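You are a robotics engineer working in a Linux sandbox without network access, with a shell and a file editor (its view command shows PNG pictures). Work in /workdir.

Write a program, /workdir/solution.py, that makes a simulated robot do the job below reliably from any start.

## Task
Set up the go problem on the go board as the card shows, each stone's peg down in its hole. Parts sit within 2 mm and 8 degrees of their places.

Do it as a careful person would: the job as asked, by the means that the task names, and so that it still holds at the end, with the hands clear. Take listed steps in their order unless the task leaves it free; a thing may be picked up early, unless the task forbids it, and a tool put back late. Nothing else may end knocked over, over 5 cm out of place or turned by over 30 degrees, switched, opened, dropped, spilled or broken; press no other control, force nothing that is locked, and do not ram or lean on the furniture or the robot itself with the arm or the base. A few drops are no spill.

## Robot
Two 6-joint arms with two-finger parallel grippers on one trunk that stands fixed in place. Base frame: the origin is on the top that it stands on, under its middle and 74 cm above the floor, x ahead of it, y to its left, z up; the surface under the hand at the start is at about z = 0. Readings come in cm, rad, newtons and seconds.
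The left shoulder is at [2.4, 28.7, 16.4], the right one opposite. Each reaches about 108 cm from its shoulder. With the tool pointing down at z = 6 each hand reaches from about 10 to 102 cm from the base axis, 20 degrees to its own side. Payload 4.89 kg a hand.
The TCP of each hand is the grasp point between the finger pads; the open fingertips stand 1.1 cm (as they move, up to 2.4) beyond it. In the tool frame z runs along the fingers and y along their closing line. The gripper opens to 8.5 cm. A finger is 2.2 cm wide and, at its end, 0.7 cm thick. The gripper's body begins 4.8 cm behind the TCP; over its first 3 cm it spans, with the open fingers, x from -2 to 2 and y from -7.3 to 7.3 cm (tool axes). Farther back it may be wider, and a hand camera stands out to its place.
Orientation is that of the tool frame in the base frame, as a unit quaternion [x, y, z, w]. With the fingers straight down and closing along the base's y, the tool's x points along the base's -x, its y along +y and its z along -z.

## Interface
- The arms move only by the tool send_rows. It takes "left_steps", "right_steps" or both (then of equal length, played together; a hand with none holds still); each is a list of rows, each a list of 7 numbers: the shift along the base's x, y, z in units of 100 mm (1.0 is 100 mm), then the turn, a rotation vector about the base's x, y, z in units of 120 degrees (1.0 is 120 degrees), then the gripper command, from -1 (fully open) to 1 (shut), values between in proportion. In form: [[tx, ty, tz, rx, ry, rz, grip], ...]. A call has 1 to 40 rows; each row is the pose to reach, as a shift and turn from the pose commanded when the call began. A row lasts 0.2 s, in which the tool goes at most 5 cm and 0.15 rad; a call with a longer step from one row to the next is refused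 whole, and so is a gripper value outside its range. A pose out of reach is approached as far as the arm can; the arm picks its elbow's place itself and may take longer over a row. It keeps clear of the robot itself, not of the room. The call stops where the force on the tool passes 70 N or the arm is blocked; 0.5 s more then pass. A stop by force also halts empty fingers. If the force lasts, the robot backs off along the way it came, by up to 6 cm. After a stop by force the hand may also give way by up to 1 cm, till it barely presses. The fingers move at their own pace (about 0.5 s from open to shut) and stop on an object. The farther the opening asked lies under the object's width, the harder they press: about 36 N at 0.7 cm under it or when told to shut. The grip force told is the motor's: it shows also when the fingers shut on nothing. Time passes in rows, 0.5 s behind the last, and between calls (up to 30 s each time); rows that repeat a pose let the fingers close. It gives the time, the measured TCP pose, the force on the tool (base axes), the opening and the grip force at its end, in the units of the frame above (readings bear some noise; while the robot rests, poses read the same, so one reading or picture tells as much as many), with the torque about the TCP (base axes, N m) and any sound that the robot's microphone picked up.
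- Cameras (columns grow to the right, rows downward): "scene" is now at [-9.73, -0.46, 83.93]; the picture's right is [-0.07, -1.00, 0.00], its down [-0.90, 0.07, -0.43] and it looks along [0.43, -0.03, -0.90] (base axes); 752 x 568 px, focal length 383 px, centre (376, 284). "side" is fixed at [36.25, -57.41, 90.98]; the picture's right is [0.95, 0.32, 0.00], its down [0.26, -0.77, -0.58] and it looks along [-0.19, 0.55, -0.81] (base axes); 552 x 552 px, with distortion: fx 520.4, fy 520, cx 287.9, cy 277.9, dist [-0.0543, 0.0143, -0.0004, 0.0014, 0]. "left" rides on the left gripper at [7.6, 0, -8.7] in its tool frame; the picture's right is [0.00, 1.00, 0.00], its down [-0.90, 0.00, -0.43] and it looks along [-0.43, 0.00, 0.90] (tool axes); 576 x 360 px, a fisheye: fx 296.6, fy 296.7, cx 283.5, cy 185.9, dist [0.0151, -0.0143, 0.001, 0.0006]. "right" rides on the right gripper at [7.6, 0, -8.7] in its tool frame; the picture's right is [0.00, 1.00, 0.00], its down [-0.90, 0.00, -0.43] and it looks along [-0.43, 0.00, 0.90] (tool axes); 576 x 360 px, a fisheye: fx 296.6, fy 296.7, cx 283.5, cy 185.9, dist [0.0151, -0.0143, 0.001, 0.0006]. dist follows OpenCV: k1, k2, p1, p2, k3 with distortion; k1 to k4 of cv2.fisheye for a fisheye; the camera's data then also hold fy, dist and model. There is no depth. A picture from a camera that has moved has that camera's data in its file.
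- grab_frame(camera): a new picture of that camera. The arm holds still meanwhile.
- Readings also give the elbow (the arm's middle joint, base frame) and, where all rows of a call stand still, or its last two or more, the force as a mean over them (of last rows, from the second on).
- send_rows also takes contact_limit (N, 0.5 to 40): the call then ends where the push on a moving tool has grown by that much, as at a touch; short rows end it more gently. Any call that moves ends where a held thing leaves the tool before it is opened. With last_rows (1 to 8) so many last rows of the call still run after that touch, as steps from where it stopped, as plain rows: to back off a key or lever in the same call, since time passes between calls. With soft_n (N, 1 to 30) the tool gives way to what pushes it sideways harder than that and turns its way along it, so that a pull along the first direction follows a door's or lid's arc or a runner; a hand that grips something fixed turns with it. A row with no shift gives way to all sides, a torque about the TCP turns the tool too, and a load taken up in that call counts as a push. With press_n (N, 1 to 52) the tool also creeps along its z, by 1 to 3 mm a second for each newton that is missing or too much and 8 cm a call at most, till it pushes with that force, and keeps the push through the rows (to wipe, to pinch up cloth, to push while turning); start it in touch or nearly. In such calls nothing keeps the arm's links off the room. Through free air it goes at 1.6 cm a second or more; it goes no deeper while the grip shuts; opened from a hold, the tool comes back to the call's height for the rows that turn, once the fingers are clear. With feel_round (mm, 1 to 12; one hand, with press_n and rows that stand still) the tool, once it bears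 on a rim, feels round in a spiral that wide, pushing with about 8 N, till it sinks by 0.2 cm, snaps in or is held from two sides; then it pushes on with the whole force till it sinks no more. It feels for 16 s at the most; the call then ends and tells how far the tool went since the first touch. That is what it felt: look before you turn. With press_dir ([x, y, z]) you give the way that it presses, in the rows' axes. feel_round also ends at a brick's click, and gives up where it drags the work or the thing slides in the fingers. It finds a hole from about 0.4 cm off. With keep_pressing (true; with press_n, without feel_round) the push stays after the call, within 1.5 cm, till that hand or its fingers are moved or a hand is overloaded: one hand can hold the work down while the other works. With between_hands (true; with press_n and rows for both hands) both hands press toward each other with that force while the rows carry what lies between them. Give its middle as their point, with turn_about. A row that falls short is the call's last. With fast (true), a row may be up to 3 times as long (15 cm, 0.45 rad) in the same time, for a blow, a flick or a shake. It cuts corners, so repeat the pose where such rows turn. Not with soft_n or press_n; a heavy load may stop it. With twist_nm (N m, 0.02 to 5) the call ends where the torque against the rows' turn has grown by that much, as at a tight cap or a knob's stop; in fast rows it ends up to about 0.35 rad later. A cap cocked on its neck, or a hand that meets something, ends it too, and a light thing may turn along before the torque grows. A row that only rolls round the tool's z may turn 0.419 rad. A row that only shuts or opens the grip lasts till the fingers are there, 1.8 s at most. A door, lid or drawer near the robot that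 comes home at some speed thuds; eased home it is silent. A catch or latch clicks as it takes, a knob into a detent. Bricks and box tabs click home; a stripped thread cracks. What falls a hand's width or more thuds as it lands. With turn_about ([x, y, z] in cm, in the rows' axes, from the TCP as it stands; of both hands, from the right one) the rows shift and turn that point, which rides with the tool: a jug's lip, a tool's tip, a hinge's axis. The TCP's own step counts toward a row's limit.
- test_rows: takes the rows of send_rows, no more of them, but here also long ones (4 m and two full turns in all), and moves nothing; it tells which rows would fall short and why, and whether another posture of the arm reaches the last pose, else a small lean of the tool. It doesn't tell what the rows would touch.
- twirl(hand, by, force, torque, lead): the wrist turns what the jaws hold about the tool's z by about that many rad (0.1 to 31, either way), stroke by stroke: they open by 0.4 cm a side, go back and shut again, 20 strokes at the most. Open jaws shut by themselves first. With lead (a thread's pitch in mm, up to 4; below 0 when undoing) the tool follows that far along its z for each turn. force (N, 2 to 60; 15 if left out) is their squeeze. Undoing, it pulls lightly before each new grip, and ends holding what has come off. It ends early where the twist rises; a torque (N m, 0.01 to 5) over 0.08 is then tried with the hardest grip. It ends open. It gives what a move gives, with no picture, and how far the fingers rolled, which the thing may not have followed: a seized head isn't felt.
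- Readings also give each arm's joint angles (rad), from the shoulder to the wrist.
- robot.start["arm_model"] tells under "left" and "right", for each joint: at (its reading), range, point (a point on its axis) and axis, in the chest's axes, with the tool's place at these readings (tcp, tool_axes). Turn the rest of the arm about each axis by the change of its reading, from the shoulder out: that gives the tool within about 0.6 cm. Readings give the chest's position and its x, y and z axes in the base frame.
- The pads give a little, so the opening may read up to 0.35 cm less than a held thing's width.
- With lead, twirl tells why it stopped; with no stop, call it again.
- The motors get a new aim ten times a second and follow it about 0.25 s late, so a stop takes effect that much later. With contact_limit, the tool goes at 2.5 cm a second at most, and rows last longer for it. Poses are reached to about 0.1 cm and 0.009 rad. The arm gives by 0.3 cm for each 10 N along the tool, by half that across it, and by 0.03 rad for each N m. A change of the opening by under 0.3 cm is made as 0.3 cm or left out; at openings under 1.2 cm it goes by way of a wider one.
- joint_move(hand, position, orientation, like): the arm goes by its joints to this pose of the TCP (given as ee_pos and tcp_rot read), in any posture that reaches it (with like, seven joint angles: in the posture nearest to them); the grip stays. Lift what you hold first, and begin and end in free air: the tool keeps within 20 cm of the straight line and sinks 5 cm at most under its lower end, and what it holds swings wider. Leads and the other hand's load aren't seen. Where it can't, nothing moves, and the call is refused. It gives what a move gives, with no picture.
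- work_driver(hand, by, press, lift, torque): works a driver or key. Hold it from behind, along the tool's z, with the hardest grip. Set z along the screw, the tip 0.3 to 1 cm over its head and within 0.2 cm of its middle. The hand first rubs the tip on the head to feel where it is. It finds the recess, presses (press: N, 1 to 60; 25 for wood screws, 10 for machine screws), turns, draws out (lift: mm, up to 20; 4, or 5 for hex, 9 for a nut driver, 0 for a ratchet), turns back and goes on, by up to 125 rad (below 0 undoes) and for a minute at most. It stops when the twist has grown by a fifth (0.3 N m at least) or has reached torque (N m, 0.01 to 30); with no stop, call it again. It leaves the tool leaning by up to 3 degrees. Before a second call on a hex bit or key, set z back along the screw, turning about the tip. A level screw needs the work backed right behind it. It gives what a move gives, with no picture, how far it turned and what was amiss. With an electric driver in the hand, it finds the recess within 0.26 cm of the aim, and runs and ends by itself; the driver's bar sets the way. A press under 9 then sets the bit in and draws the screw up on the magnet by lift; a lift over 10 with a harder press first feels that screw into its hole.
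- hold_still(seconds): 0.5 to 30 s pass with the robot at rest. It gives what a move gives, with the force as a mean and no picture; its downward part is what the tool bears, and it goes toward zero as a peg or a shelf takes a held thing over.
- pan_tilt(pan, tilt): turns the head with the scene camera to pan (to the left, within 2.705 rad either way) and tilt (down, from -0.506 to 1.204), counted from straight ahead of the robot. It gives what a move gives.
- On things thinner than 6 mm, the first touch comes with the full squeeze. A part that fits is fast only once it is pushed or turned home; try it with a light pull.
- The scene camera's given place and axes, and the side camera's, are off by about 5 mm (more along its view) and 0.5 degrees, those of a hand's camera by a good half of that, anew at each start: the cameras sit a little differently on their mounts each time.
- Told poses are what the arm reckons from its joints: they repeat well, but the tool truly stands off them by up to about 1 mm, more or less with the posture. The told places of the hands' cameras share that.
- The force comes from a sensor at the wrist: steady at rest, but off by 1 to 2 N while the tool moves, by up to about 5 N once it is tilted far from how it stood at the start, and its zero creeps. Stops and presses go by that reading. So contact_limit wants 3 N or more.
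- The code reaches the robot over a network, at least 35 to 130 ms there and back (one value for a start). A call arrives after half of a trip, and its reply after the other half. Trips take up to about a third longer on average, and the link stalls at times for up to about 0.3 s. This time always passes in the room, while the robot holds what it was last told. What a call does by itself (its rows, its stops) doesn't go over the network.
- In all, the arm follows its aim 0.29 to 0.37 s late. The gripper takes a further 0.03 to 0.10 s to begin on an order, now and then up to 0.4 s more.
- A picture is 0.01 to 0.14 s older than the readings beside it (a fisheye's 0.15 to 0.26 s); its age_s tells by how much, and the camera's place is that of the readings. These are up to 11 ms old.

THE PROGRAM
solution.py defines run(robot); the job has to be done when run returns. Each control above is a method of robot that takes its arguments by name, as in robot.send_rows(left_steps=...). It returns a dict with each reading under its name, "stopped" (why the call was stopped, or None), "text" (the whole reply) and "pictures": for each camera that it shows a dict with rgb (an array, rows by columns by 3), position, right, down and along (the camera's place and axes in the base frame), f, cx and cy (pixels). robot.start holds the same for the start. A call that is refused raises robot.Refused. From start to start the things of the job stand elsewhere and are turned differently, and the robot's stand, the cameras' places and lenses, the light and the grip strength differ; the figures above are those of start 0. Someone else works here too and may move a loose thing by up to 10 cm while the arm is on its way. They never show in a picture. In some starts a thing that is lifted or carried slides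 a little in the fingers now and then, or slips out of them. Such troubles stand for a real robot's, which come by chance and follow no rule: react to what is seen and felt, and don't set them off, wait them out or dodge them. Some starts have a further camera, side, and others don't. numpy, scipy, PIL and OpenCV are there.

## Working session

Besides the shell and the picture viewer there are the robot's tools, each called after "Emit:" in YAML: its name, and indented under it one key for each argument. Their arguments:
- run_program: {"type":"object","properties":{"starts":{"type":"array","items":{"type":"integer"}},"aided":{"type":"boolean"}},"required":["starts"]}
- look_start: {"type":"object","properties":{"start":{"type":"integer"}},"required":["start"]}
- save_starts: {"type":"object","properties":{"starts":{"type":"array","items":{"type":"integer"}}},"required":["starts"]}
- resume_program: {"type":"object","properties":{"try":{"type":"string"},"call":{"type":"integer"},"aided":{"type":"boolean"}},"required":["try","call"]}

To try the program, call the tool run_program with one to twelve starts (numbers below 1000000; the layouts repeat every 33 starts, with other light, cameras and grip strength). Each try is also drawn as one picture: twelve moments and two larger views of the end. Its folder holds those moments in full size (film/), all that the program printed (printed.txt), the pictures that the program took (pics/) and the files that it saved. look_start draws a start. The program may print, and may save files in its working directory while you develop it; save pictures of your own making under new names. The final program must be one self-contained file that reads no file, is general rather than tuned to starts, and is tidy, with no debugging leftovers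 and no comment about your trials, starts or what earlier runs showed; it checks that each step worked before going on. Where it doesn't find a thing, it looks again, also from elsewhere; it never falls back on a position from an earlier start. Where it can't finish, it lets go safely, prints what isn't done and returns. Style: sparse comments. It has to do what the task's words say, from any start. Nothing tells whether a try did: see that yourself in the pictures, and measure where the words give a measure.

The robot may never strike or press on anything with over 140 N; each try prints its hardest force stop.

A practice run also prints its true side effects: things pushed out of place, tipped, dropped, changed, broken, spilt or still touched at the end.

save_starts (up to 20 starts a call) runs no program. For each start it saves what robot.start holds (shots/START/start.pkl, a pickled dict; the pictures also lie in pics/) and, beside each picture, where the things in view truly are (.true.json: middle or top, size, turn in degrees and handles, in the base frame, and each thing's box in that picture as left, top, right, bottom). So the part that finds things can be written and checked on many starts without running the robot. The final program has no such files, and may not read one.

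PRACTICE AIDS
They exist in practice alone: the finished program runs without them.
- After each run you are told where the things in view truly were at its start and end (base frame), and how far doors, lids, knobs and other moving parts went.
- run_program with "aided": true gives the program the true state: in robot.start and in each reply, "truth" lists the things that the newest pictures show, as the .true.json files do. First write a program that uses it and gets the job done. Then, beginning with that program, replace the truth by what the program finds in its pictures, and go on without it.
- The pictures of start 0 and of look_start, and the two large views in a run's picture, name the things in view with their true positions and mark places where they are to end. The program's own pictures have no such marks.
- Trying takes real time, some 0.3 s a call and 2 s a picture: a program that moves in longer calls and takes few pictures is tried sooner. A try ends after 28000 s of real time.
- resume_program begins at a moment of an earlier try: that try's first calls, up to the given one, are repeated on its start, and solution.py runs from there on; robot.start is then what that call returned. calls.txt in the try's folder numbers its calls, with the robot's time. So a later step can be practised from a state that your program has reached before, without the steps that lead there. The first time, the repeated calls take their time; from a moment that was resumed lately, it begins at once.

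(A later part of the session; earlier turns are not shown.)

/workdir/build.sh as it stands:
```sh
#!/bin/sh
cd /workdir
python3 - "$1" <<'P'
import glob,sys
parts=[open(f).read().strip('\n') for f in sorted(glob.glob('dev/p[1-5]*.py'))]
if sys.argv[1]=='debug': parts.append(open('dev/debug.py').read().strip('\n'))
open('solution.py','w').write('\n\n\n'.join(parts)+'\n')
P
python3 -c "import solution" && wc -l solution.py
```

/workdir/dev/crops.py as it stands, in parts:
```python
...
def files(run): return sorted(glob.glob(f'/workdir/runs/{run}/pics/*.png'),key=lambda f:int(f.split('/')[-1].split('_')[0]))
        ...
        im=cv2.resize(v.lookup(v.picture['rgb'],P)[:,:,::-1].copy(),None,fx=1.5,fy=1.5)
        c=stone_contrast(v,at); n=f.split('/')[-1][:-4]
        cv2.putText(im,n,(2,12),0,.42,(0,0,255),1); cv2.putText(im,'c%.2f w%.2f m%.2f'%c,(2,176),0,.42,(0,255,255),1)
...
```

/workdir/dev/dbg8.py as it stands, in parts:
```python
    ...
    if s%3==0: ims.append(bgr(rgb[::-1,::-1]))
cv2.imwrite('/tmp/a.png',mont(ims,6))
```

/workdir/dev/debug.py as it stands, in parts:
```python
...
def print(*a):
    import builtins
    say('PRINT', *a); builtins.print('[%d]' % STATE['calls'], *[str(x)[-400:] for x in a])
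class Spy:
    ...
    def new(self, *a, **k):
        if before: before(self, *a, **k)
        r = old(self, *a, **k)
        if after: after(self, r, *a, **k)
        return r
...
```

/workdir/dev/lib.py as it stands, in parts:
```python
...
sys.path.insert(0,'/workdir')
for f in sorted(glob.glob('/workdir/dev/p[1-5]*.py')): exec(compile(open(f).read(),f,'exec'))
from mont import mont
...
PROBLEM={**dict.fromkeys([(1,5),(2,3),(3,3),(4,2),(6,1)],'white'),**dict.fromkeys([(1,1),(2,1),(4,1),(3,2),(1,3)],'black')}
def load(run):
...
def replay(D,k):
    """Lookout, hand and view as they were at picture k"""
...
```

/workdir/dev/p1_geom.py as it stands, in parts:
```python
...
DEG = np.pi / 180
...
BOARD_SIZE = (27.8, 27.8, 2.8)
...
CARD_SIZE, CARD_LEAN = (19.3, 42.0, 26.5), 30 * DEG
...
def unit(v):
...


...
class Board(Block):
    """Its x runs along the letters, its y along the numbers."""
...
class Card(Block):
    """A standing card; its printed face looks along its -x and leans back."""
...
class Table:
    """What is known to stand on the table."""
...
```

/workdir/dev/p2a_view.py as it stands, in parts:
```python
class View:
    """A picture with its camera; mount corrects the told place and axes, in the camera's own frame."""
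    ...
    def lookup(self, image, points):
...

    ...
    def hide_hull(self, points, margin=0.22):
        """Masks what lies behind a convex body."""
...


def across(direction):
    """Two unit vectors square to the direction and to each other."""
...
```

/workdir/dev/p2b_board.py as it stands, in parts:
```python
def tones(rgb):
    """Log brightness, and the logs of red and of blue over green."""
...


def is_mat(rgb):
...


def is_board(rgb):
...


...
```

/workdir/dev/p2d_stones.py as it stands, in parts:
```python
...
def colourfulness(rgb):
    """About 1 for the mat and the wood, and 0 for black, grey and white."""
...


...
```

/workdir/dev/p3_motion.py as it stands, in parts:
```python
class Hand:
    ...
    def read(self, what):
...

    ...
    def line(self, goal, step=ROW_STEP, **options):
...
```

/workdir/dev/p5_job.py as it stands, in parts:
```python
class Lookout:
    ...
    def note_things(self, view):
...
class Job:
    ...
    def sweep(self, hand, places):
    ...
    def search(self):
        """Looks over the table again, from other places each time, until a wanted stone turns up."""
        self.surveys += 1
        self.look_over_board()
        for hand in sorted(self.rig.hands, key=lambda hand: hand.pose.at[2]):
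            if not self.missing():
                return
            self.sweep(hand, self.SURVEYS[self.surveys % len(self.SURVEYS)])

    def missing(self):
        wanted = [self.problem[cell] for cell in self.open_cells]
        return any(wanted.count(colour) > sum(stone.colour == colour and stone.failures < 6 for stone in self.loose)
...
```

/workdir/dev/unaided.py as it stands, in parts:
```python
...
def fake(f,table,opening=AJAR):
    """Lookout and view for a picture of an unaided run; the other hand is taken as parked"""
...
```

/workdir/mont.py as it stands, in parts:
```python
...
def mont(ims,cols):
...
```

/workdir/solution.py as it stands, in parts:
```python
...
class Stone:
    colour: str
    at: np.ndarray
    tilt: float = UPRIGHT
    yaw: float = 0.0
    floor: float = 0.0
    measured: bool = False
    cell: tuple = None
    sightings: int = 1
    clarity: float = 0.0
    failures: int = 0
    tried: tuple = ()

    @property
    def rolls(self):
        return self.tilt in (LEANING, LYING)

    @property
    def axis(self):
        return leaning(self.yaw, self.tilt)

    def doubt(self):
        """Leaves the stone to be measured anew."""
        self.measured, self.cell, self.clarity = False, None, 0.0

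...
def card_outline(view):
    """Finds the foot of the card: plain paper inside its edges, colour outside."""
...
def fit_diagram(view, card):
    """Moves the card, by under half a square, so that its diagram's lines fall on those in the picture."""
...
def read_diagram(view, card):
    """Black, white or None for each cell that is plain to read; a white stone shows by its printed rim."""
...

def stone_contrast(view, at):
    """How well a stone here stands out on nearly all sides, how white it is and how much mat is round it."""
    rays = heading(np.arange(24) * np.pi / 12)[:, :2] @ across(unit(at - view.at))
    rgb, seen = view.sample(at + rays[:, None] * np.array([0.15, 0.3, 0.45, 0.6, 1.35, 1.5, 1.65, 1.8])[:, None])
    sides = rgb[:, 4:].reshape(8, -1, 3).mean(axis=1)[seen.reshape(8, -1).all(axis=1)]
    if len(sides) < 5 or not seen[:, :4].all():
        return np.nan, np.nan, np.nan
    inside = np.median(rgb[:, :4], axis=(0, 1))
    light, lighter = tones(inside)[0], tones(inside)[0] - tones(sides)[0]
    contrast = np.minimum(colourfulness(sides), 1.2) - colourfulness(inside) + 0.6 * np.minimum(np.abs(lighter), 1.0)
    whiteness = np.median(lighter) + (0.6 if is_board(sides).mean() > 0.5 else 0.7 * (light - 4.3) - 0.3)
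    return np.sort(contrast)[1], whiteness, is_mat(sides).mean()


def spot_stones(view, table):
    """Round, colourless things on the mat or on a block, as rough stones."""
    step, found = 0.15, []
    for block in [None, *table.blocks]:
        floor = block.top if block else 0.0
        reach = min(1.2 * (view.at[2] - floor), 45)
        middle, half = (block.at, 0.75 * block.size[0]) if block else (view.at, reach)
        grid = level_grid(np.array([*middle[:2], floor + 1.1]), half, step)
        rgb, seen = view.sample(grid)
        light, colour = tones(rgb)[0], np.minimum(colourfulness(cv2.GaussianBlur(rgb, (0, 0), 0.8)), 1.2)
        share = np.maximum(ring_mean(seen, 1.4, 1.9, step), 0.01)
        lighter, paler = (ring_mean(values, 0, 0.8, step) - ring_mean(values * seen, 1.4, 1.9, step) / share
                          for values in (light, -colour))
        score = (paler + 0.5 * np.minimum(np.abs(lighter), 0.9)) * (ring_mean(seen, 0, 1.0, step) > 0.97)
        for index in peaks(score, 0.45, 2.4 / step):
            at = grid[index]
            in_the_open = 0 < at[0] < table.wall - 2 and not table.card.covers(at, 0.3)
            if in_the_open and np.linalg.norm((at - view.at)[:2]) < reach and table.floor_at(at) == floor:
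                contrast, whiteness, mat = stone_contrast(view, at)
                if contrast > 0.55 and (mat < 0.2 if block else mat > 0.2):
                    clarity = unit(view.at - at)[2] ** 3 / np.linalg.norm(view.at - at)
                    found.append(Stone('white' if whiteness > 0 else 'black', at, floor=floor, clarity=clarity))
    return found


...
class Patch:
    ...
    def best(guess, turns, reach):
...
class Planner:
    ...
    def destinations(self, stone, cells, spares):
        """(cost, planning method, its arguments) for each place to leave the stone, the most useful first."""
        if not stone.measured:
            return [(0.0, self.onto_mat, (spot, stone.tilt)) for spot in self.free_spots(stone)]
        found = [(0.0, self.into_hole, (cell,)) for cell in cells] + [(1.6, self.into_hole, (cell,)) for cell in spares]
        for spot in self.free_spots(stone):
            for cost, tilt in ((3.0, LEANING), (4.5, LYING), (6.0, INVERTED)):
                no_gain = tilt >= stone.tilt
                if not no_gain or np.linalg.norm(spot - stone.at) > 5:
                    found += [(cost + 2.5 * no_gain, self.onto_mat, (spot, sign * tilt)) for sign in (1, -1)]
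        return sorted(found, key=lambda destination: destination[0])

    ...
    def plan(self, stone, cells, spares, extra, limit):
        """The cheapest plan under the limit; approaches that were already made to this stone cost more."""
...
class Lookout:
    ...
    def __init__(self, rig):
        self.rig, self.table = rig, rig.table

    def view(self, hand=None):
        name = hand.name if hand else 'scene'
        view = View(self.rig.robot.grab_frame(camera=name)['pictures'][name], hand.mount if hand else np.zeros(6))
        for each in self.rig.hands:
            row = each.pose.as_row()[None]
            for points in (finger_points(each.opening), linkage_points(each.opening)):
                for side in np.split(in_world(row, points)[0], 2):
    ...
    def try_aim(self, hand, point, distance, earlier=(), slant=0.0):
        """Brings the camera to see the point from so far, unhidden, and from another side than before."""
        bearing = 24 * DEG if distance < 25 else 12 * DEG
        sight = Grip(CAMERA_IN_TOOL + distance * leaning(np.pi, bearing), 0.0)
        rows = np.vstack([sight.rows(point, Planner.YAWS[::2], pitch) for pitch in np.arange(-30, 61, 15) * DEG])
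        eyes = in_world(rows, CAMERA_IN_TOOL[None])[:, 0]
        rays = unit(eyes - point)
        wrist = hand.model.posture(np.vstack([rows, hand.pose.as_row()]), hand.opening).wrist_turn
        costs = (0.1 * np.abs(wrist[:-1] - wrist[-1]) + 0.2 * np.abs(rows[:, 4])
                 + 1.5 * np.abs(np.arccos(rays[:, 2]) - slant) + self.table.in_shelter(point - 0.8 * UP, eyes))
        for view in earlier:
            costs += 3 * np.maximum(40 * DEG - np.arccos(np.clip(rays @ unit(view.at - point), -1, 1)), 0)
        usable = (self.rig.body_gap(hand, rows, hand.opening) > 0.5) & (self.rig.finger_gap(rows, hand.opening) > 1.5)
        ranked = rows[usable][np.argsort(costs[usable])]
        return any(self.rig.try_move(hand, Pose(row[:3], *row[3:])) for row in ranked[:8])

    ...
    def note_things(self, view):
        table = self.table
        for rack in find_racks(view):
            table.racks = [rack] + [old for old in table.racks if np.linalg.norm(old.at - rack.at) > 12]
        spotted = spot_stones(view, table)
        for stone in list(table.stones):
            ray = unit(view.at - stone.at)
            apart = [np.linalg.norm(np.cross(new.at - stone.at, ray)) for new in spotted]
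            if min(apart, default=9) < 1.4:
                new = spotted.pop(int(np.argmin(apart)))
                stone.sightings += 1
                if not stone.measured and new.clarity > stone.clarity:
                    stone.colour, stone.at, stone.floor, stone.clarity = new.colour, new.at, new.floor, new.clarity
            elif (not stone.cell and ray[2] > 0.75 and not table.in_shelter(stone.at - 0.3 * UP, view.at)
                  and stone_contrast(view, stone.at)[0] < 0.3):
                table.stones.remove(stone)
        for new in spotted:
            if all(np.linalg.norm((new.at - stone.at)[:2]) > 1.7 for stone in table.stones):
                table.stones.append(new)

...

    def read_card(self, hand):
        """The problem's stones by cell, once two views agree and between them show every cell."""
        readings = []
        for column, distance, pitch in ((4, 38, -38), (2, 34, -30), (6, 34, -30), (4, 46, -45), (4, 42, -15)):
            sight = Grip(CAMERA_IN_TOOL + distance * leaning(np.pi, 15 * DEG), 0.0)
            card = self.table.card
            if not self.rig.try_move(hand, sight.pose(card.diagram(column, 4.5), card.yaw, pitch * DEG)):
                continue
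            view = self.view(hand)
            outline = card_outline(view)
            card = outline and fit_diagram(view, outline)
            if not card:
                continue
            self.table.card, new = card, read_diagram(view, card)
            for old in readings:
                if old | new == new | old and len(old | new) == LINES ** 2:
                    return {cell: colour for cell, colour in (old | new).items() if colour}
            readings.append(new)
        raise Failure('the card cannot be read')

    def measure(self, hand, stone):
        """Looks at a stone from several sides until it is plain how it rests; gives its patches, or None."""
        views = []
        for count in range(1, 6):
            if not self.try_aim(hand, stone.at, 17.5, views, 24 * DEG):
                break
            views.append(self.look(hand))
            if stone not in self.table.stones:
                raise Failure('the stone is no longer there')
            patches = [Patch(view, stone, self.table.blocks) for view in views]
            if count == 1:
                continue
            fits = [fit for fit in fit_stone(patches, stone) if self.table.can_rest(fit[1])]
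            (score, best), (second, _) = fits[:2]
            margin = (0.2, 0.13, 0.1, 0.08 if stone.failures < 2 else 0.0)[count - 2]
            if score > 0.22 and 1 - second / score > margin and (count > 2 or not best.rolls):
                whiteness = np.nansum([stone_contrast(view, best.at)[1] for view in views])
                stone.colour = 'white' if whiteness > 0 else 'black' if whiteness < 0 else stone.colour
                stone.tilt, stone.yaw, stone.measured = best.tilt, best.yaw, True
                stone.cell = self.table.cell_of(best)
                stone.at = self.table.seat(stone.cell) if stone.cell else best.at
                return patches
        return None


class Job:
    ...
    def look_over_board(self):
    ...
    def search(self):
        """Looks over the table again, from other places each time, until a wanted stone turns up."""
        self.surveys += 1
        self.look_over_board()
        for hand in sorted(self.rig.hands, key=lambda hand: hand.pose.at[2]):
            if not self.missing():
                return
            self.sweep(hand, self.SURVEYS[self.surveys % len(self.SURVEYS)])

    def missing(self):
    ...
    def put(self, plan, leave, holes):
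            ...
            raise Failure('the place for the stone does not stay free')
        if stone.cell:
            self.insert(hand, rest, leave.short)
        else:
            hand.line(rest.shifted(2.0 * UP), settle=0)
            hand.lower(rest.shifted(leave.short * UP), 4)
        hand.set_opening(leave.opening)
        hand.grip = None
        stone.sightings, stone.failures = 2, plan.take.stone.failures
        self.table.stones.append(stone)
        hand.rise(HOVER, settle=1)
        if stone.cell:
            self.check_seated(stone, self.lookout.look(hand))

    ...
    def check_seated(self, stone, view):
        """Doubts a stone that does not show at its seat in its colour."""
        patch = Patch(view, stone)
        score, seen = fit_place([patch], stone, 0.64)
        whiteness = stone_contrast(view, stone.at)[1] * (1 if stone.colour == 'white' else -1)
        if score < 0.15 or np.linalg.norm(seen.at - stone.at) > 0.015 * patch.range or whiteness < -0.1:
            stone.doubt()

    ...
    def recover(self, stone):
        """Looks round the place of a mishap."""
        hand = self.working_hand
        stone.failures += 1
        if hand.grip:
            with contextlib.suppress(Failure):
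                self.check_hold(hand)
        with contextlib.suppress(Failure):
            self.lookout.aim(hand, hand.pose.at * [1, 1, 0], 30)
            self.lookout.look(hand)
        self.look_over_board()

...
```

```bash
cd /workdir && cat > dev/ds2.py <<'E'
exec(open('/workdir/dev/lib.py').read())
D=pickle.load(open('/tmp/ds.pkl','rb'))
def feat(o):
    rgb=o['rgb'].astype(np.float32); seen=o['seen']
    sides=rgb[:,4:].reshape(8,-1,3).mean(axis=1)[seen.reshape(8,-1).all(axis=1)]
    inside=np.median(rgb[:,:4],axis=(0,1)); light=tones(inside)[0]; lighter=light-tones(sides)[0]
    contrast=np.minimum(colourfulness(sides),1.2)-colourfulness(inside)+0.6*np.minimum(np.abs(lighter),1.0)
    w=np.median(lighter)+(0.6 if is_board(sides).mean()>0.5 else 0.7*(light-4.3)-0.3)
    return dict(c=np.sort(contrast)[1],w=w,light=light,lighter=np.median(lighter),ci=colourfulness(inside),cs=np.median(colourfulness(sides)),board=is_board(sides).mean(),mat=is_mat(sides).mean(),red=tones(inside)[1],blue=tones(inside)[2],
      dl=np.sort(np.abs(lighter))[len(lighter)//2], dark=np.min(lighter),hi=np.max(lighter))
F=[feat(o) for o in D]; X={k:np.array([f[k] for f in F]) for k in F[0]}
for k in ('kind','e','d','shelter','floor','run','k','tilt'): X[k]=np.array([o[k] for o in D])
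E
python3 - <<'E'
exec(open('/workdir/dev/ds2.py').read())
W,B,Em,G=(X['kind']==k for k in ('white','black','empty','ghost')); S=W|B
for fl,name in ((X['floor']==0,'mat'),(X['floor']>0,'board')):
    print(name,'white n',(W&fl).sum(),'w<0',(W&fl&(X['w']<0)).sum(),np.percentile(X['w'][W&fl],[0,.2,1,5,50]),'| black n',(B&fl).sum(),'w>0',(B&fl&(X['w']>0)).sum(),np.percentile(X['w'][B&fl],[100,99.8,99,95,50]))
ok=(X['e']>0.75)&~X['shelter']
for name,gone in (('c<.3',X['c']<0.3),('c<.3&ci>.4',(X['c']<0.3)&(X['ci']>0.4)),('c<.3&ci>.5',(X['c']<0.3)&(X['ci']>0.5)),('c<.3&(ci>.5|dl<.1)',(X['c']<0.3)&((X['ci']>0.5)|(X['dl']<0.1))),('c<.3&(ci>.6|dl<.1)',(X['c']<0.3)&((X['ci']>0.6)|(X['dl']<0.1)))):
    print(name,[(k,int((m&ok&gone).sum()),int((m&ok).sum())) for k,m in (('white',W),('black',B),('empty',Em),('ghost',G))])
import matplotlib
E
python3 - <<'E'
exec(open('/workdir/dev/ds2.py').read())
def plot(x,y,xr,yr,m,title):
    im=np.full((520,620,3),255,np.uint8)
    for kind,c in (('empty',(0,190,0)),('black',(0,0,0)),('white',(0,0,255)),('ghost',(255,0,0))):
        for a,b in zip(x[m&(X['kind']==kind)],y[m&(X['kind']==kind)]):
            cv2.circle(im,(int((a-xr[0])/(xr[1]-xr[0])*620),int(520-(b-yr[0])/(yr[1]-yr[0])*520)),1,c,-1)
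    for t in np.arange(-3,7,.5):
        p=int((t-xr[0])/(xr[1]-xr[0])*620); cv2.putText(im,str(t),(p,515),0,.35,(90,90,90)); cv2.line(im,(p,500),(p,520),(90,90,90))
        p=int(520-(t-yr[0])/(yr[1]-yr[0])*520); cv2.putText(im,str(t),(2,p),0,.35,(90,90,90)); cv2.line(im,(0,p),(12,p),(90,90,90))
    cv2.putText(im,title,(150,14),0,.5,(200,0,0)); return im
S=np.isin(X['kind'],['white','black']); ok=(X['e']>0.75)&~X['shelter']
cv2.imwrite('/tmp/a.png',mont([plot(X['light'],X['lighter'],(2,5.7),(-2.5,2.2),S&(X['board']<=.5),'light/lighter mat'),plot(X['light'],X['lighter'],(2,5.7),(-2.5,2.2),S&(X['board']>.5),'light/lighter board'),plot(X['c'],X['ci'],(-1.5,3),(-.6,2.2),ok,'contrast/ci'),plot(X['lighter'],X['ci'],(-1.5,1.5),(-.6,2.2),ok&(X['c']<.4),'lighter/ci for c<.4')],2))
E
```

```text
mat white n 1764 w<0 58 [-1.15 -0.75 -0.38  0.19  1.08] | black n 2145 w>0 4 [ 0.54 -0.1  -0.56 -0.97 -1.53]
board white n 2292 w<0 4 [-0.22  0.05  0.41  0.78  1.17] | black n 2324 w>0 14 [ 0.19  0.05 -0.03 -0.13 -0.39]
c<.3 [('white', 35, 3108), ('black', 5, 3456), ('empty', 3788, 3813), ('ghost', 52, 66)]
c<.3&ci>.4 [('white', 7, 3108), ('black', 1, 3456), ('empty', 3649, 3813), ('ghost', 47, 66)]
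c<.3&ci>.5 [('white', 7, 3108), ('black', 0, 3456), ('empty', 3498, 3813), ('ghost', 44, 66)]
c<.3&(ci>.5|dl<.1) [('white', 7, 3108), ('black', 0, 3456), ('empty', 3677, 3813), ('ghost', 45, 66)]
c<.3&(ci>.6|dl<.1) [('white', 5, 3108), ('black', 0, 3456), ('empty', 3614, 3813), ('ghost', 41, 66)]Traceback (most recent call last):
  File "<stdin>", line 8, in <module>
ModuleNotFoundError: No module named 'matplotlib'
```

View /tmp/a.png

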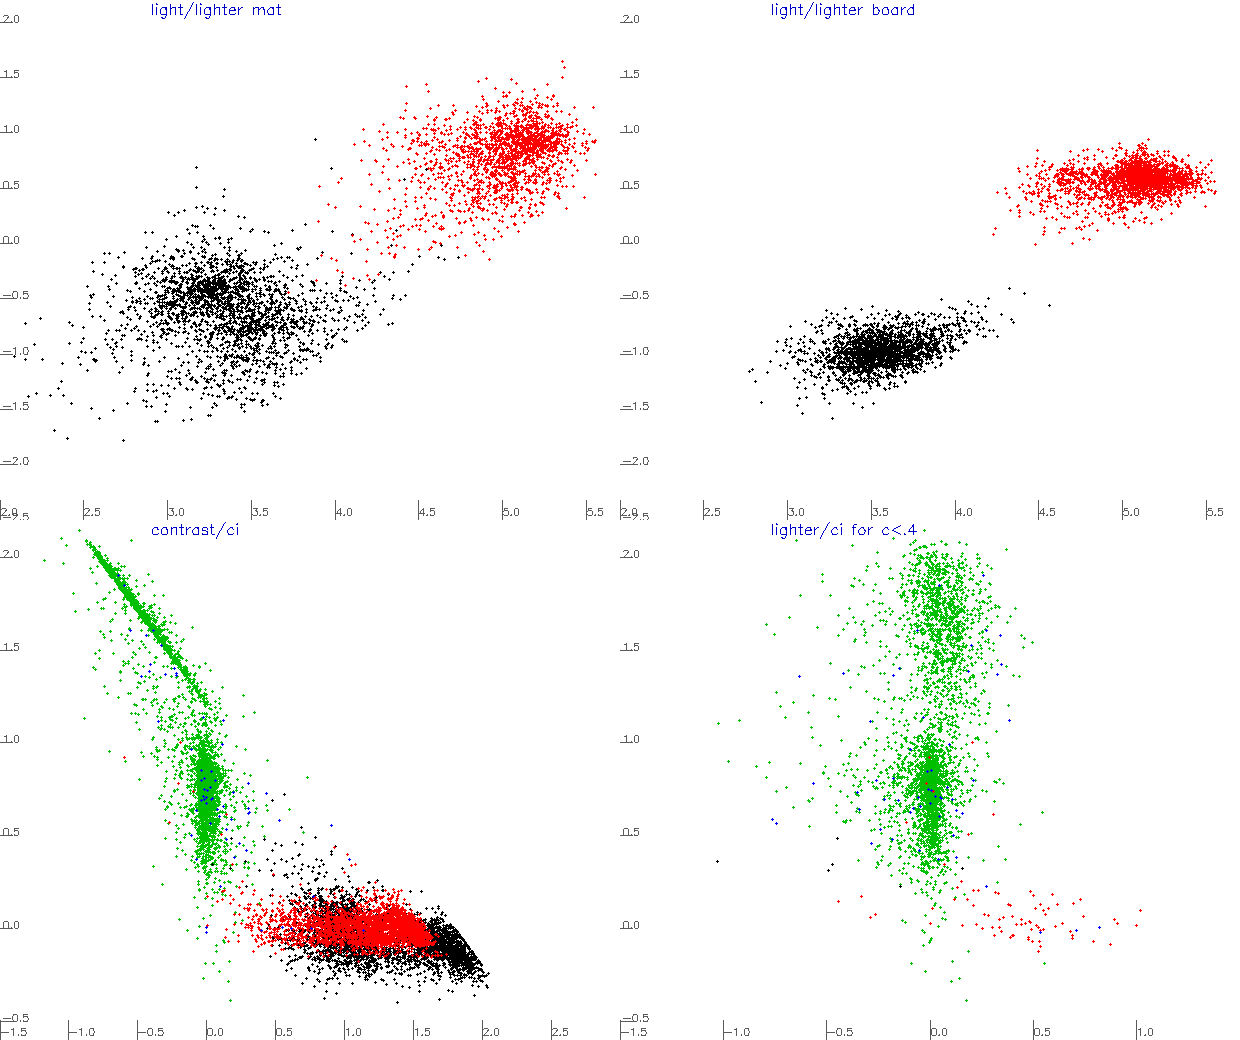

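```bash
cd /workdir && python3 - <<'E'
exec(open('/workdir/dev/ds2.py').read())
W,B,Em,G=(X['kind']==k for k in ('white','black','empty','ghost')); S=(W|B)&(X['ci']<0.5); y=np.where(W,1,-1)
for name,A in (('light,lighter,board',[X['lighter'],X['light']-4.2,X['board']>.5]),('+hi',[X['lighter'],X['light']-4.2,X['board']>.5,X['hi']]),('+dark',[X['lighter'],X['light']-4.2,X['board']>.5,X['dark']]),('+blue',[X['lighter'],X['light']-4.2,X['board']>.5,X['blue']-X['red']]),('+cs',[X['lighter'],X['light']-4.2,X['board']>.5,X['cs']]),('light,lighter',[X['lighter'],X['light']-4.2])):
    A=np.column_stack([*A,np.ones(len(y))]).astype(float)
    r=optimize.minimize(lambda w:np.logaddexp(0,-y[S]*(A[S]@w)).sum()+0.05*w@w,np.zeros(A.shape[1]))
    s=A@r.x; print(name,r.x,'loss %.1f'%r.fun,'white wrong',(S&W&(s<0)).sum(),'black wrong',(S&B&(s>0)).sum())
for a,b in ((1,4.2),(1,4.1),(1.3,4.15),(0.8,4.1)):
    s=X['lighter']+a*(X['light']-b); on=X['floor']>0
    print(a,b,[( (S&W&m&(s<0)).sum(),(S&B&m&(s>0)).sum(),np.percentile(s[S&W&m],[0,1]),np.percentile(s[S&B&m],[99,100])) for m in (~on,on)])
ok=(X['e']>0.75)&~X['shelter']
for name,gone in (('ci>.35|dl<.08',(X['c']<0.3)&((X['ci']>0.35)|(X['dl']<0.08))),('ci>.3',(X['c']<0.3)&((X['ci']>0.3))),('ci>.35',(X['c']<0.3)&((X['ci']>0.35))),('c<ci-.1',(X['c']<0.3)&(X['c']<X['ci']-.1))):
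    print(name,[(k,int((m&ok&gone).sum()),int((m&ok).sum())) for k,m in (('white',W),('black',B),('empty',Em),('ghost',G))])
def crop(i):
    o=D[i]; Dd=load(o['run']); l=Dd['log'][o['k']]; v=View(l['pic'],l['mount']); t=np.arange(-60,61)*0.07
    im=cv2.resize(v.lookup(v.picture['rgb'],o['at']+np.stack(np.meshgrid(t,t),-1)@across(unit(o['at']-v.at)))[:,:,::-1].copy(),None,fx=1.3,fy=1.3)
    cv2.putText(im,'%s %s/%d'%(o['kind'],o['run'][9:],o['k']),(2,12),0,.42,(0,0,255),1); cv2.putText(im,'c%.2f ci%.2f dl%.2f'%(X['c'][i],X['ci'][i],X['dl'][i]),(2,152),0,.4,(0,255,255),1); return im
gone=(X['c']<0.3)&((X['ci']>0.35)|(X['dl']<0.08))
idx=[*np.flatnonzero((W|B)&ok&gone),*np.flatnonzero(G&ok&~gone)]
cv2.imwrite('/tmp/a.png',mont([crop(i) for i in idx],10))
E
```

```text
light,lighter,board [6.07 5.83 0.25 0.23] loss 93.4 white wrong 14 black wrong 14
+hi [ 9.25  7.07 -0.4  -3.56  2.18] loss 79.0 white wrong 14 black wrong 13
+dark [4.27 5.37 0.31 2.55 0.91] loss 91.2 white wrong 15 black wrong 14
+blue [  5.6    6.1    0.13 -12.32   0.22] loss 66.9 white wrong 8 black wrong 11
+cs [ 5.87  6.06 -0.56  0.85 -0.25] loss 93.0 white wrong 14 black wrong 13
light,lighter [6.04 5.9  0.28] loss 93.5 white wrong 14 black wrong 14
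1 4.2 [(np.int64(16), np.int64(12), array([-0.92,  0.04]), array([-0.26,  1.01])), (np.int64(0), np.int64(0), array([0.1 , 0.58]), array([-0.74, -0.19]))]
1 4.1 [(np.int64(13), np.int64(14), array([-0.82,  0.14]), array([-0.16,  1.11])), (np.int64(0), np.int64(0), array([0.2 , 0.68]), array([-0.64, -0.09]))]
1.3 4.15 [(np.int64(13), np.int64(14), array([-1.  ,  0.14]), array([-0.2 ,  1.18])), (np.int64(0), np.int64(0), array([0.18, 0.74]), array([-0.69, -0.02]))]
0.8 4.1 [(np.int64(12), np.int64(15), array([-0.74,  0.1 ]), array([-0.14,  1.03])), (np.int64(0), np.int64(0), array([0.18, 0.57]), array([-0.64, -0.19]))]
ci>.35|dl<.08 [('white', 7, 3108), ('black', 2, 3456), ('empty', 3734, 3813), ('ghost', 49, 66)]
ci>.3 [('white', 8, 3108), ('black', 4, 3456), ('empty', 3727, 3813), ('ghost', 49, 66)]
ci>.35 [('white', 7, 3108), ('black', 2, 3456), ('empty', 3693, 3813), ('ghost', 49, 66)]
c<ci-.1 [('white', 9, 3108), ('black', 3, 3456), ('empty', 3757, 3813), ('ghost', 50, 66)]
```

View /tmp/a.png

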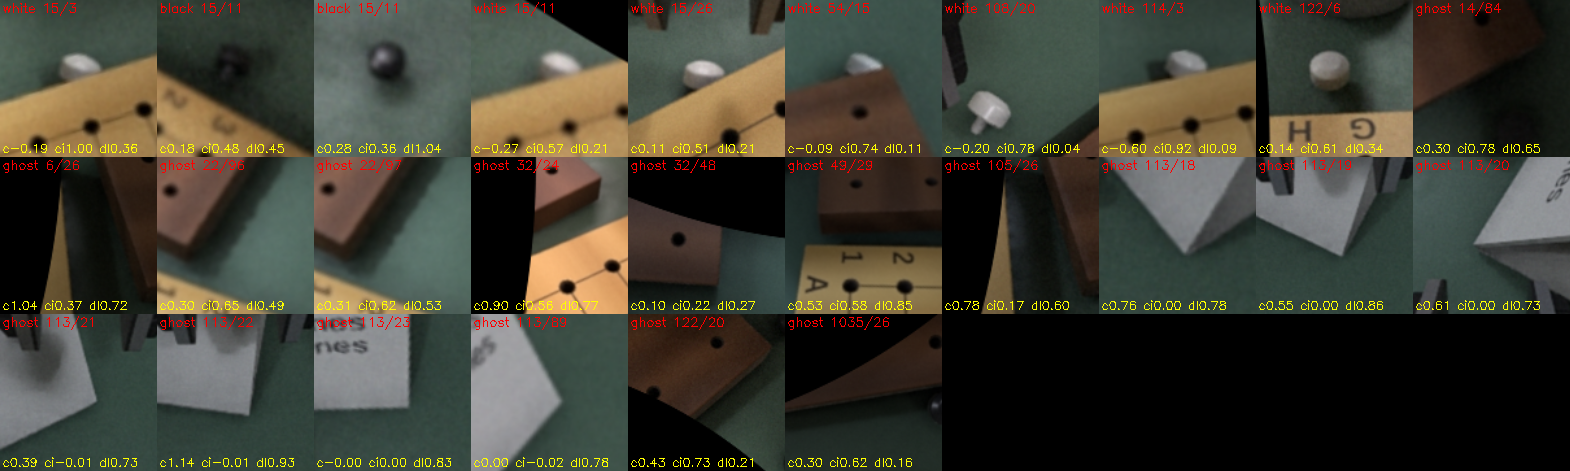

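```bash
cd /workdir && python3 - <<'E'
exec(open('/workdir/dev/lib.py').read())
for f in sorted(glob.glob('/workdir/runs/*/log.pkl')):
    if int(f.split('/')[-2][:3])<9: continue
    D=pickle.load(open(f,'rb')); seen={}; out=[]; err=0
    for k,l in enumerate(D['log']):
        for t in l['truth']:
            if 'go stone' in t['name']: continue
            c=np.array(t['centre'][:2]); key=t['name']+('' if 'rack' not in t['name'] else str(c[1]>0))
            if key in seen and np.linalg.norm(seen[key]-c)>0.3: out.append((k,key,seen[key],c))
            seen[key]=c
            if 'card' in key and l['table']['card'] and k>8: err=max(err,np.linalg.norm(l['table']['card'][0][:2]-c))
    if out or err>1: print(f.split('/')[-2],out,'card err %.1f'%err)
E
grep -n -A12 "prepared" runs/017_start113/events.txt | cut -c1-150 | head -40
```

```text
1:[63/19] prepared 10 2 black [15.82  2.16  1.1 ] t0 y0 cellNone n2
2-     black [13.12 26.01  1.1 ] t0 y0 cellNone n1
3-     black [14.32 12.36  1.1 ] t0 y0 cellNone n1
4-     black [32.83 23.71  1.1 ] t0 y0 cellNone n3
5-     black [24.05 41.95  1.1 ] t0 y0 cellNone n3
6-     white [13.16 -3.43  1.1 ] t0 y0 cellNone n2
7-     white [ 26.51 -16.18   1.1 ] t0 y0 cellNone n2
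8-     white [ 38.25 -12.61   1.1 ] t0 y0 cellNone n2
9-     white [ 37.5  -33.46   1.1 ] t0 y0 cellNone n2
10-     white [ 50.85 -14.26   1.1 ] t0 y0 cellNone n2
11-     white [ 22.29 -32.05   1.1 ] t0 y0 cellNone n2
12-[64/19] measure right white [ 50.85 -14.26   1.1 ] t0 y0 cellNone
13-[70/21]   fits 49:0.18 90:0.13 180:0.13 0:0.13Traceback (most recent call last):
  File "<stdin>", line 11, in <module>
KeyError: 'table'
```

```bash
cd /workdir && python3 - <<'E'
exec(open('/workdir/dev/lib.py').read())
for f in sorted(glob.glob('/workdir/runs/*/log.pkl')):
    if int(f.split('/')[-2][:3])<12: continue
    D=pickle.load(open(f,'rb')); seen={}; out=[]; err=np.zeros(3)
    for k,l in enumerate(D['log']):
        for t in l['truth']:
            if 'go stone' in t['name']: continue
            c=np.array(t['centre'][:2]); key=t['name']+('' if 'rack' not in t['name'] else str(c[1]>0))
            if key in seen and np.linalg.norm(seen[key]-c)>0.3: out.append((k,key,seen[key],c))
            seen[key]=c
            if 'card' in key and l['table']['card'] and k>8: err=np.array([*(l['table']['card'][0][:2]-c),l['table']['card'][1]/DEG-t['yaw']-90])
    print(f.split('/')[-2],out,'card err',err)
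E
sed -n 12,24p runs/017_start113/events.txt | cut -c1-150
```

```text
012_start0 [] card err [ 0.11 -0.3   0.25]
013_start0 [] card err [ 0.08 -0.21  0.25]
013_start10 [] card err [-0.26 -0.19 -0.25]
013_start14 [] card err [-0.24  0.02 -0.19]
013_start6 [] card err [-0.16 -0.57 -0.56]
016_start15 [] card err [0.24 0.03 0.38]
016_start19 [] card err [0.01 0.25 0.69]
016_start22 [] card err [ 0.1  -0.25 -0.19]
016_start23 [] card err [ 0.08 -0.11 -0.5 ]
016_start28 [] card err [-0.11 -0.22 -0.44]
016_start29 [] card err [-0.39  0.32 -0.12]
016_start32 [] card err [ 0.11 -0.18 -0.25]
016_start42 [] card err [-0.42 -0.11 -0.12]
016_start49 [] card err [-0.26 -0.08  0.06]
016_start54 [] card err [ 0.34 -0.12  0.38]
016_start59 [] card err [-0.22  0.09 -0.25]
016_start64 [] card err [0.27 0.21 0.25]
017_start105 [] card err [-0.05  0.24 -0.81]
017_start108 [] card err [ 0.4  -0.33 -0.31]
017_start109 [] card err [ 0.08 -0.28  0.25]
017_start113 [] card err [0.21 2.92 0.88]
017_start114 [] card err [-0.29  0.    0.44]
017_start118 [] card err [0.05 0.34 0.69]
017_start120 [] card err [-0.3  -0.06 -0.31]
017_start122 [] card err [-0.19 -0.04 -0.25]
017_start125 [] card err [-0.07 -0.09 -0.31]
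017_start127 [] card err [ 0.19 -0.19 -0.12]
017_start129 [] card err [ 0.11 -0.31  0.06]
017_start130 [] card err [ 0.35 -0.19 -0.06]
019_start1035 [] card err [-0.1  -0.1   0.88]
019_start1069 [] card err [-0.2  -0.26 -0.5 ]
019_start1103 [] card err [-0.38  0.1  -0.12]
019_start1173 [] card err [0.16 0.05 0.12]
[64/19] measure right white [ 50.85 -14.26   1.1 ] t0 y0 cellNone
[70/21]   fits 49:0.18 90:0.13 180:0.13 0:0.13
[73/22]   fits 49:0.19 0:0.15 90:0.15 180:0.14
[73/22]   is white [ 51.11 -14.18   1.  ] t49 y160 cellNone 3 truth white [38.3, -12.8, 1.1] t0
[73/22]   plan c11.5 right idle25 y372 p-14 off[-0.75  0.    2.19] h0.9 o3.2 -> 49 y52 p-14 o3.2 s0.00 3s
[79/23]   touched [0.  0.  0.9] [-0.1  0.  -0.5]
[80/23] PRINT Trying again: the fingers met something.
[86/25] measure right white [ 38.11 -12.54   1.1 ] t0 y0 cellNone
[92/27]   fits 0:0.79 49:0.52 90:0.40 180:0.38
[92/27]   is white [ 38.28 -12.81   1.3 ] t0 y0 cellNone 2 truth white [38.3, -12.8, 1.1] t0
[92/27]   plan c0.3 right idle25 y104 p0 off[0.   0.   1.99] h1.0 o3.2 -> (1, 5) y127 p0 o3.2 s0.15 0s
[100/28]   picked at [ 38.26 -12.81   1.3 ] op 2.08
[103/29]   held [36.14 13.41  7.77] truth white [36.1, 13.3, 7.5] t0 op 2.08
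```

```bash
cd /workdir && python3 - <<'E'
exec(open('/workdir/dev/lib.py').read())
D=load('017_start113')
for k,l in enumerate(D['log'][:7]):
    t=[t for t in l['truth'] if 'card' in t['name']]
    print(k,l['tag'],l['cam'],l['table']['card'],t and (t[0]['centre'],t[0]['yaw']))
for k in (1,2,3):
    l=D['log'][k]
    if l['tag']!='read_card': continue
    lo,h,v=replay(D,k); o=card_outline(v); c=o and fit_diagram(v,o); r=c and read_diagram(v,c)
    print(k,o,c,r and len(r),r and {a:b for a,b in r.items() if b}==PROBLEM)
E
diff <(sed -n '/def read_card/,/cannot be read/p' runs/017_start113/solution.py) <(sed -n '/def read_card/,/cannot be read/p' solution.py)
```

```text
0 overview scene None []
1 read_card left (array([58.94,  5.62,  0.  ]), np.float64(0.03490658503988659)) ([59.4, 6.2, 13.3], -89.0)
2 read_card left (array([59.8 ,  6.06,  0.  ]), np.float64(0.029452431127404314)) ([59.4, 6.2, 13.3], -89.0)
3 calibrate left (array([59.61,  9.12,  0.  ]), np.float64(0.03272492347489368)) ([59.4, 6.2, 13.3], -89.0)
4 calibrate left (array([59.61,  9.12,  0.  ]), np.float64(0.03272492347489368)) ([59.4, 6.2, 13.3], -89.0)
5 calibrate left (array([59.61,  9.12,  0.  ]), np.float64(0.03272492347489368)) ([59.4, 6.2, 13.3], -89.0)
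6 calibrate left (array([59.61,  9.12,  0.  ]), np.float64(0.03272492347489368)) ([59.4, 6.2, 13.3], -89.0)
1 Card(at=array([60.06,  6.  ,  0.  ]), yaw=np.float64(0.026179938779914945), size=(19.3, 42.0, 26.5)) Card(at=array([59.79,  6.05,  0.  ]), yaw=np.float64(0.026179938779914945), size=(19.3, 42.0, 26.5)) 80 True
2 Card(at=array([59.88,  6.19,  0.  ]), yaw=np.float64(0.026179938779914945), size=(19.3, 42.0, 26.5)) Card(at=array([59.7 ,  6.11,  0.  ]), yaw=np.float64(0.030543261909900768), size=(19.3, 42.0, 26.5)) 79 True
2c2,3
<         cells, card = {}, self.table.card
---
>         """The problem's stones by cell, once two views agree and between them show every cell."""
>         readings = []
5,12c6,18
<             if self.rig.try_move(hand, sight.pose(card.diagram(column, 4.5), card.yaw, pitch * DEG)):
<                 view = self.view(hand)
<                 found = fit_diagram(view, card_outline(view) or card)
<                 if found:
<                     card = self.table.card = found
<                     cells = read_diagram(view, card) | cells
<             if len(cells) == LINES ** 2:
<                 return {cell: colour for cell, colour in cells.items() if colour}
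---
>             card = self.table.card
>             if not self.rig.try_move(hand, sight.pose(card.diagram(column, 4.5), card.yaw, pitch * DEG)):
>                 continue
>             view = self.view(hand)
>             outline = card_outline(view)
>             card = outline and fit_diagram(view, outline)
>             if not card:
>                 continue
>             self.table.card, new = card, read_diagram(view, card)
>             for old in readings:
>                 if old | new == new | old and len(old | new) == LINES ** 2:
>                     return {cell: colour for cell, colour in (old | new).items() if colour}
>             readings.append(new)
```

```bash
cd /workdir && cp solution.py dev/solution_020.py && python3 - <<'E'
import glob
def sub(a,b):
    fs=[p for p in glob.glob('/workdir/dev/p[1-5]*.py') if a in open(p).read()]
    assert len(fs)==1 and open(fs[0]).read().count(a)==1,(a,fs)
    s=open(fs[0]).read(); open(fs[0],'w').write(s.replace(a,b))
open('/workdir/dev/edit2.py','w').write('''import glob
def sub(a,b):
    fs=[p for p in glob.glob('/workdir/dev/p[1-5]*.py') if a in open(p).read()]
    assert len(fs)==1 and open(fs[0]).read().count(a)==1,(a,fs)
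    s=open(fs[0]).read(); open(fs[0],'w').write(s.replace(a,b))
''')
sub("""    clarity: float = 0.0
    failures""","""    clarity: float = 0.0
    whiteness: float = 0.0
    failures""")
sub('''    def doubt(self):
''','''    def vote(self, whiteness):
        """Weighs a view's word on the colour with the earlier ones, as shadow and glare can mislead any single view."""
        self.whiteness = 0.8 * self.whiteness + np.clip(whiteness, -1, 1)
        self.colour = 'white' if self.whiteness > 0 else 'black'

    def doubt(self):
''')
sub('''def stone_contrast(view, at):
    """How well a stone here stands out on nearly all sides, how white it is and how much mat is round it."""
''','''class Appearance(NamedTuple):
    """How well a spot stands out on nearly all sides, how white and how colourful it is, and the mat round it."""
    contrast: float = np.nan
    whiteness: float = np.nan
    tint: float = np.nan
    mat: float = np.nan

    @property
    def is_bare(self):
        """Glare takes the contrast from a stone, but does not give it the colour of the ground."""
        return self.contrast < (0.3 if self.tint > 0.35 else 0.08)


def appearance(view, at):
''')
sub("        return np.nan, np.nan, np.nan\n","        return Appearance()\n")
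sub("""    whiteness = np.median(lighter) + (0.6 if is_board(sides).mean() > 0.5 else 0.7 * (light - 4.3) - 0.3)
    return np.sort(contrast)[1], whiteness, is_mat(sides).mean()
""","""    whiteness = np.median(lighter) + light - 4.15
    return Appearance(np.sort(contrast)[1], whiteness, colourfulness(inside), is_mat(sides).mean())
""")
sub("""                contrast, whiteness, mat = stone_contrast(view, at)
""","""                contrast, whiteness, _, mat = appearance(view, at)
""")
sub("""                    found.append(Stone('white' if whiteness > 0 else 'black', at, floor=floor, clarity=clarity))
""","""                    found.append(Stone('black', at, floor=floor, clarity=clarity))
                    found[-1].vote(whiteness)
""")
sub("""                if not stone.measured and new.clarity > stone.clarity:
                    stone.colour, stone.at, stone.floor, stone.clarity = new.colour, new.at, new.floor, new.clarity
""","""                if not stone.measured:
                    stone.vote(new.whiteness)
                    if new.clarity > stone.clarity:
                        stone.at, stone.floor, stone.clarity = new.at, new.floor, new.clarity
""")
sub("and stone_contrast(view, stone.at)[0] < 0.3):","and appearance(view, stone.at).is_bare):")
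sub("""                whiteness = np.nansum([stone_contrast(view, best.at)[1] for view in views])
                stone.colour = 'white' if whiteness > 0 else 'black' if whiteness < 0 else stone.colour
""","""                stone.vote(np.nansum([appearance(view, best.at).whiteness for view in views]))
""")
sub("whiteness = stone_contrast(view, stone.at)[1] * (1","whiteness = appearance(view, stone.at).whiteness * (1")
sub("""        self.rig, self.table = rig, rig.table

    def view(self""","""        self.rig, self.table = rig, rig.table
        self.variety, self.dice = 0.0, np.random.default_rng(0)

    def vary(self):
        \"\"\"From now on, a repeated look is taken from another place.\"\"\"
        self.variety = 0.8

    def view(self""")
sub("""        for view in earlier:
            costs += 3""","""        costs += self.variety * self.dice.random(len(costs))
        for view in earlier:
            costs += 3""")
sub("""        self.surveys += 1
        self.look_over_board()
""","""        self.surveys += 1
        self.lookout.vary()
        for stone in self.loose:
            stone.doubt()
            stone.failures = min(stone.failures, 4)
        self.look_over_board()
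""")
sub("""        stone.failures += 1
        if hand.grip:
""","""        stone.failures += 1
        if stone.failures > 1:
            self.lookout.vary()
        if hand.grip:
""")
sub("""        stone.sightings, stone.failures = 2, plan.take.stone.failures
""","""        stone.sightings, stone.failures, stone.whiteness = 2, plan.take.stone.failures, plan.take.stone.whiteness / 2
""")
E
./build.sh; grep -n stone_contrast solution.py; awk 'length>120' solution.py; diff dev/solution_020.py solution.py | grep -c '^>'
```

```text
1775 solution.py
46
```

```bash
cd /workdir && python3 - <<'E'
exec(open('dev/edit2.py').read())
sub("plan.take.stone.whiteness / 2","plan.take.stone.whiteness")
sub("""            stone.doubt()
            stone.failures = min(stone.failures, 4)
""","""            stone.doubt()
""")
sub("""            self.sweep(hand, self.SURVEYS[self.surveys % len(self.SURVEYS)])
""","""            self.sweep(hand, self.SURVEYS[self.surveys % len(self.SURVEYS)])
        for stone in self.loose:
            stone.failures = min(stone.failures, 4)
""")
E
./build.sh && sed -i 's/c=stone_contrast(v,at); n=/c=appearance(v,at); c=(c.contrast,c.whiteness,c.mat); n=/' dev/crops.py && python3 - <<'E'
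exec(open('/workdir/dev/unaided.py').read())
for run,at,b,c,rng in (('020_start2048',(16.7,-25.3,1.2),(32.4,4.8,-94),(59.8,13.5,0),(55,345)),('020_start2218',(16,-33.7,1.2),(33.4,0,-90),(59.7,-2.3,-1),(345,354))):
    T=Table(); T.board=Board(np.array([*b[:2],0.]),b[2]*DEG,BOARD_SIZE); T.card=Card(np.array([*c[:2],0.]),c[2]*DEG,CARD_SIZE); at=np.array(at); last=None
    for f in files(run):
        n=int(f.split('/')[-1].split('_')[0])
        if rng[0]<=n<=rng[1] and 'scene' not in f:
            lo,v=fake(f,T); v.hide_hull(T.card.face_points,.6); lo.note_things(v)
            now=[(s.colour,round(float(s.whiteness),2)) for s in T.stones if np.linalg.norm(s.at-at)<1.5]
            if now!=last or '2218' in run: print(run,n,now)
            last=now
E
./build.sh debug
```

```text
1776 solution.py
020_start2048 55 []
020_start2048 66 [('white', 1.0)]
020_start2048 256 [('white', 1.8)]
020_start2048 261 [('white', 2.44)]
020_start2048 316 [('white', 2.02)]
020_start2048 336 [('white', 2.62)]
020_start2048 339 [('white', 3.09)]
020_start2048 342 [('white', 3.48)]
020_start2218 347 [('white', 1.0)]
020_start2218 350 [('white', 1.0)]
020_start2218 353 [('white', 1.0)]
1866 solution.py
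```

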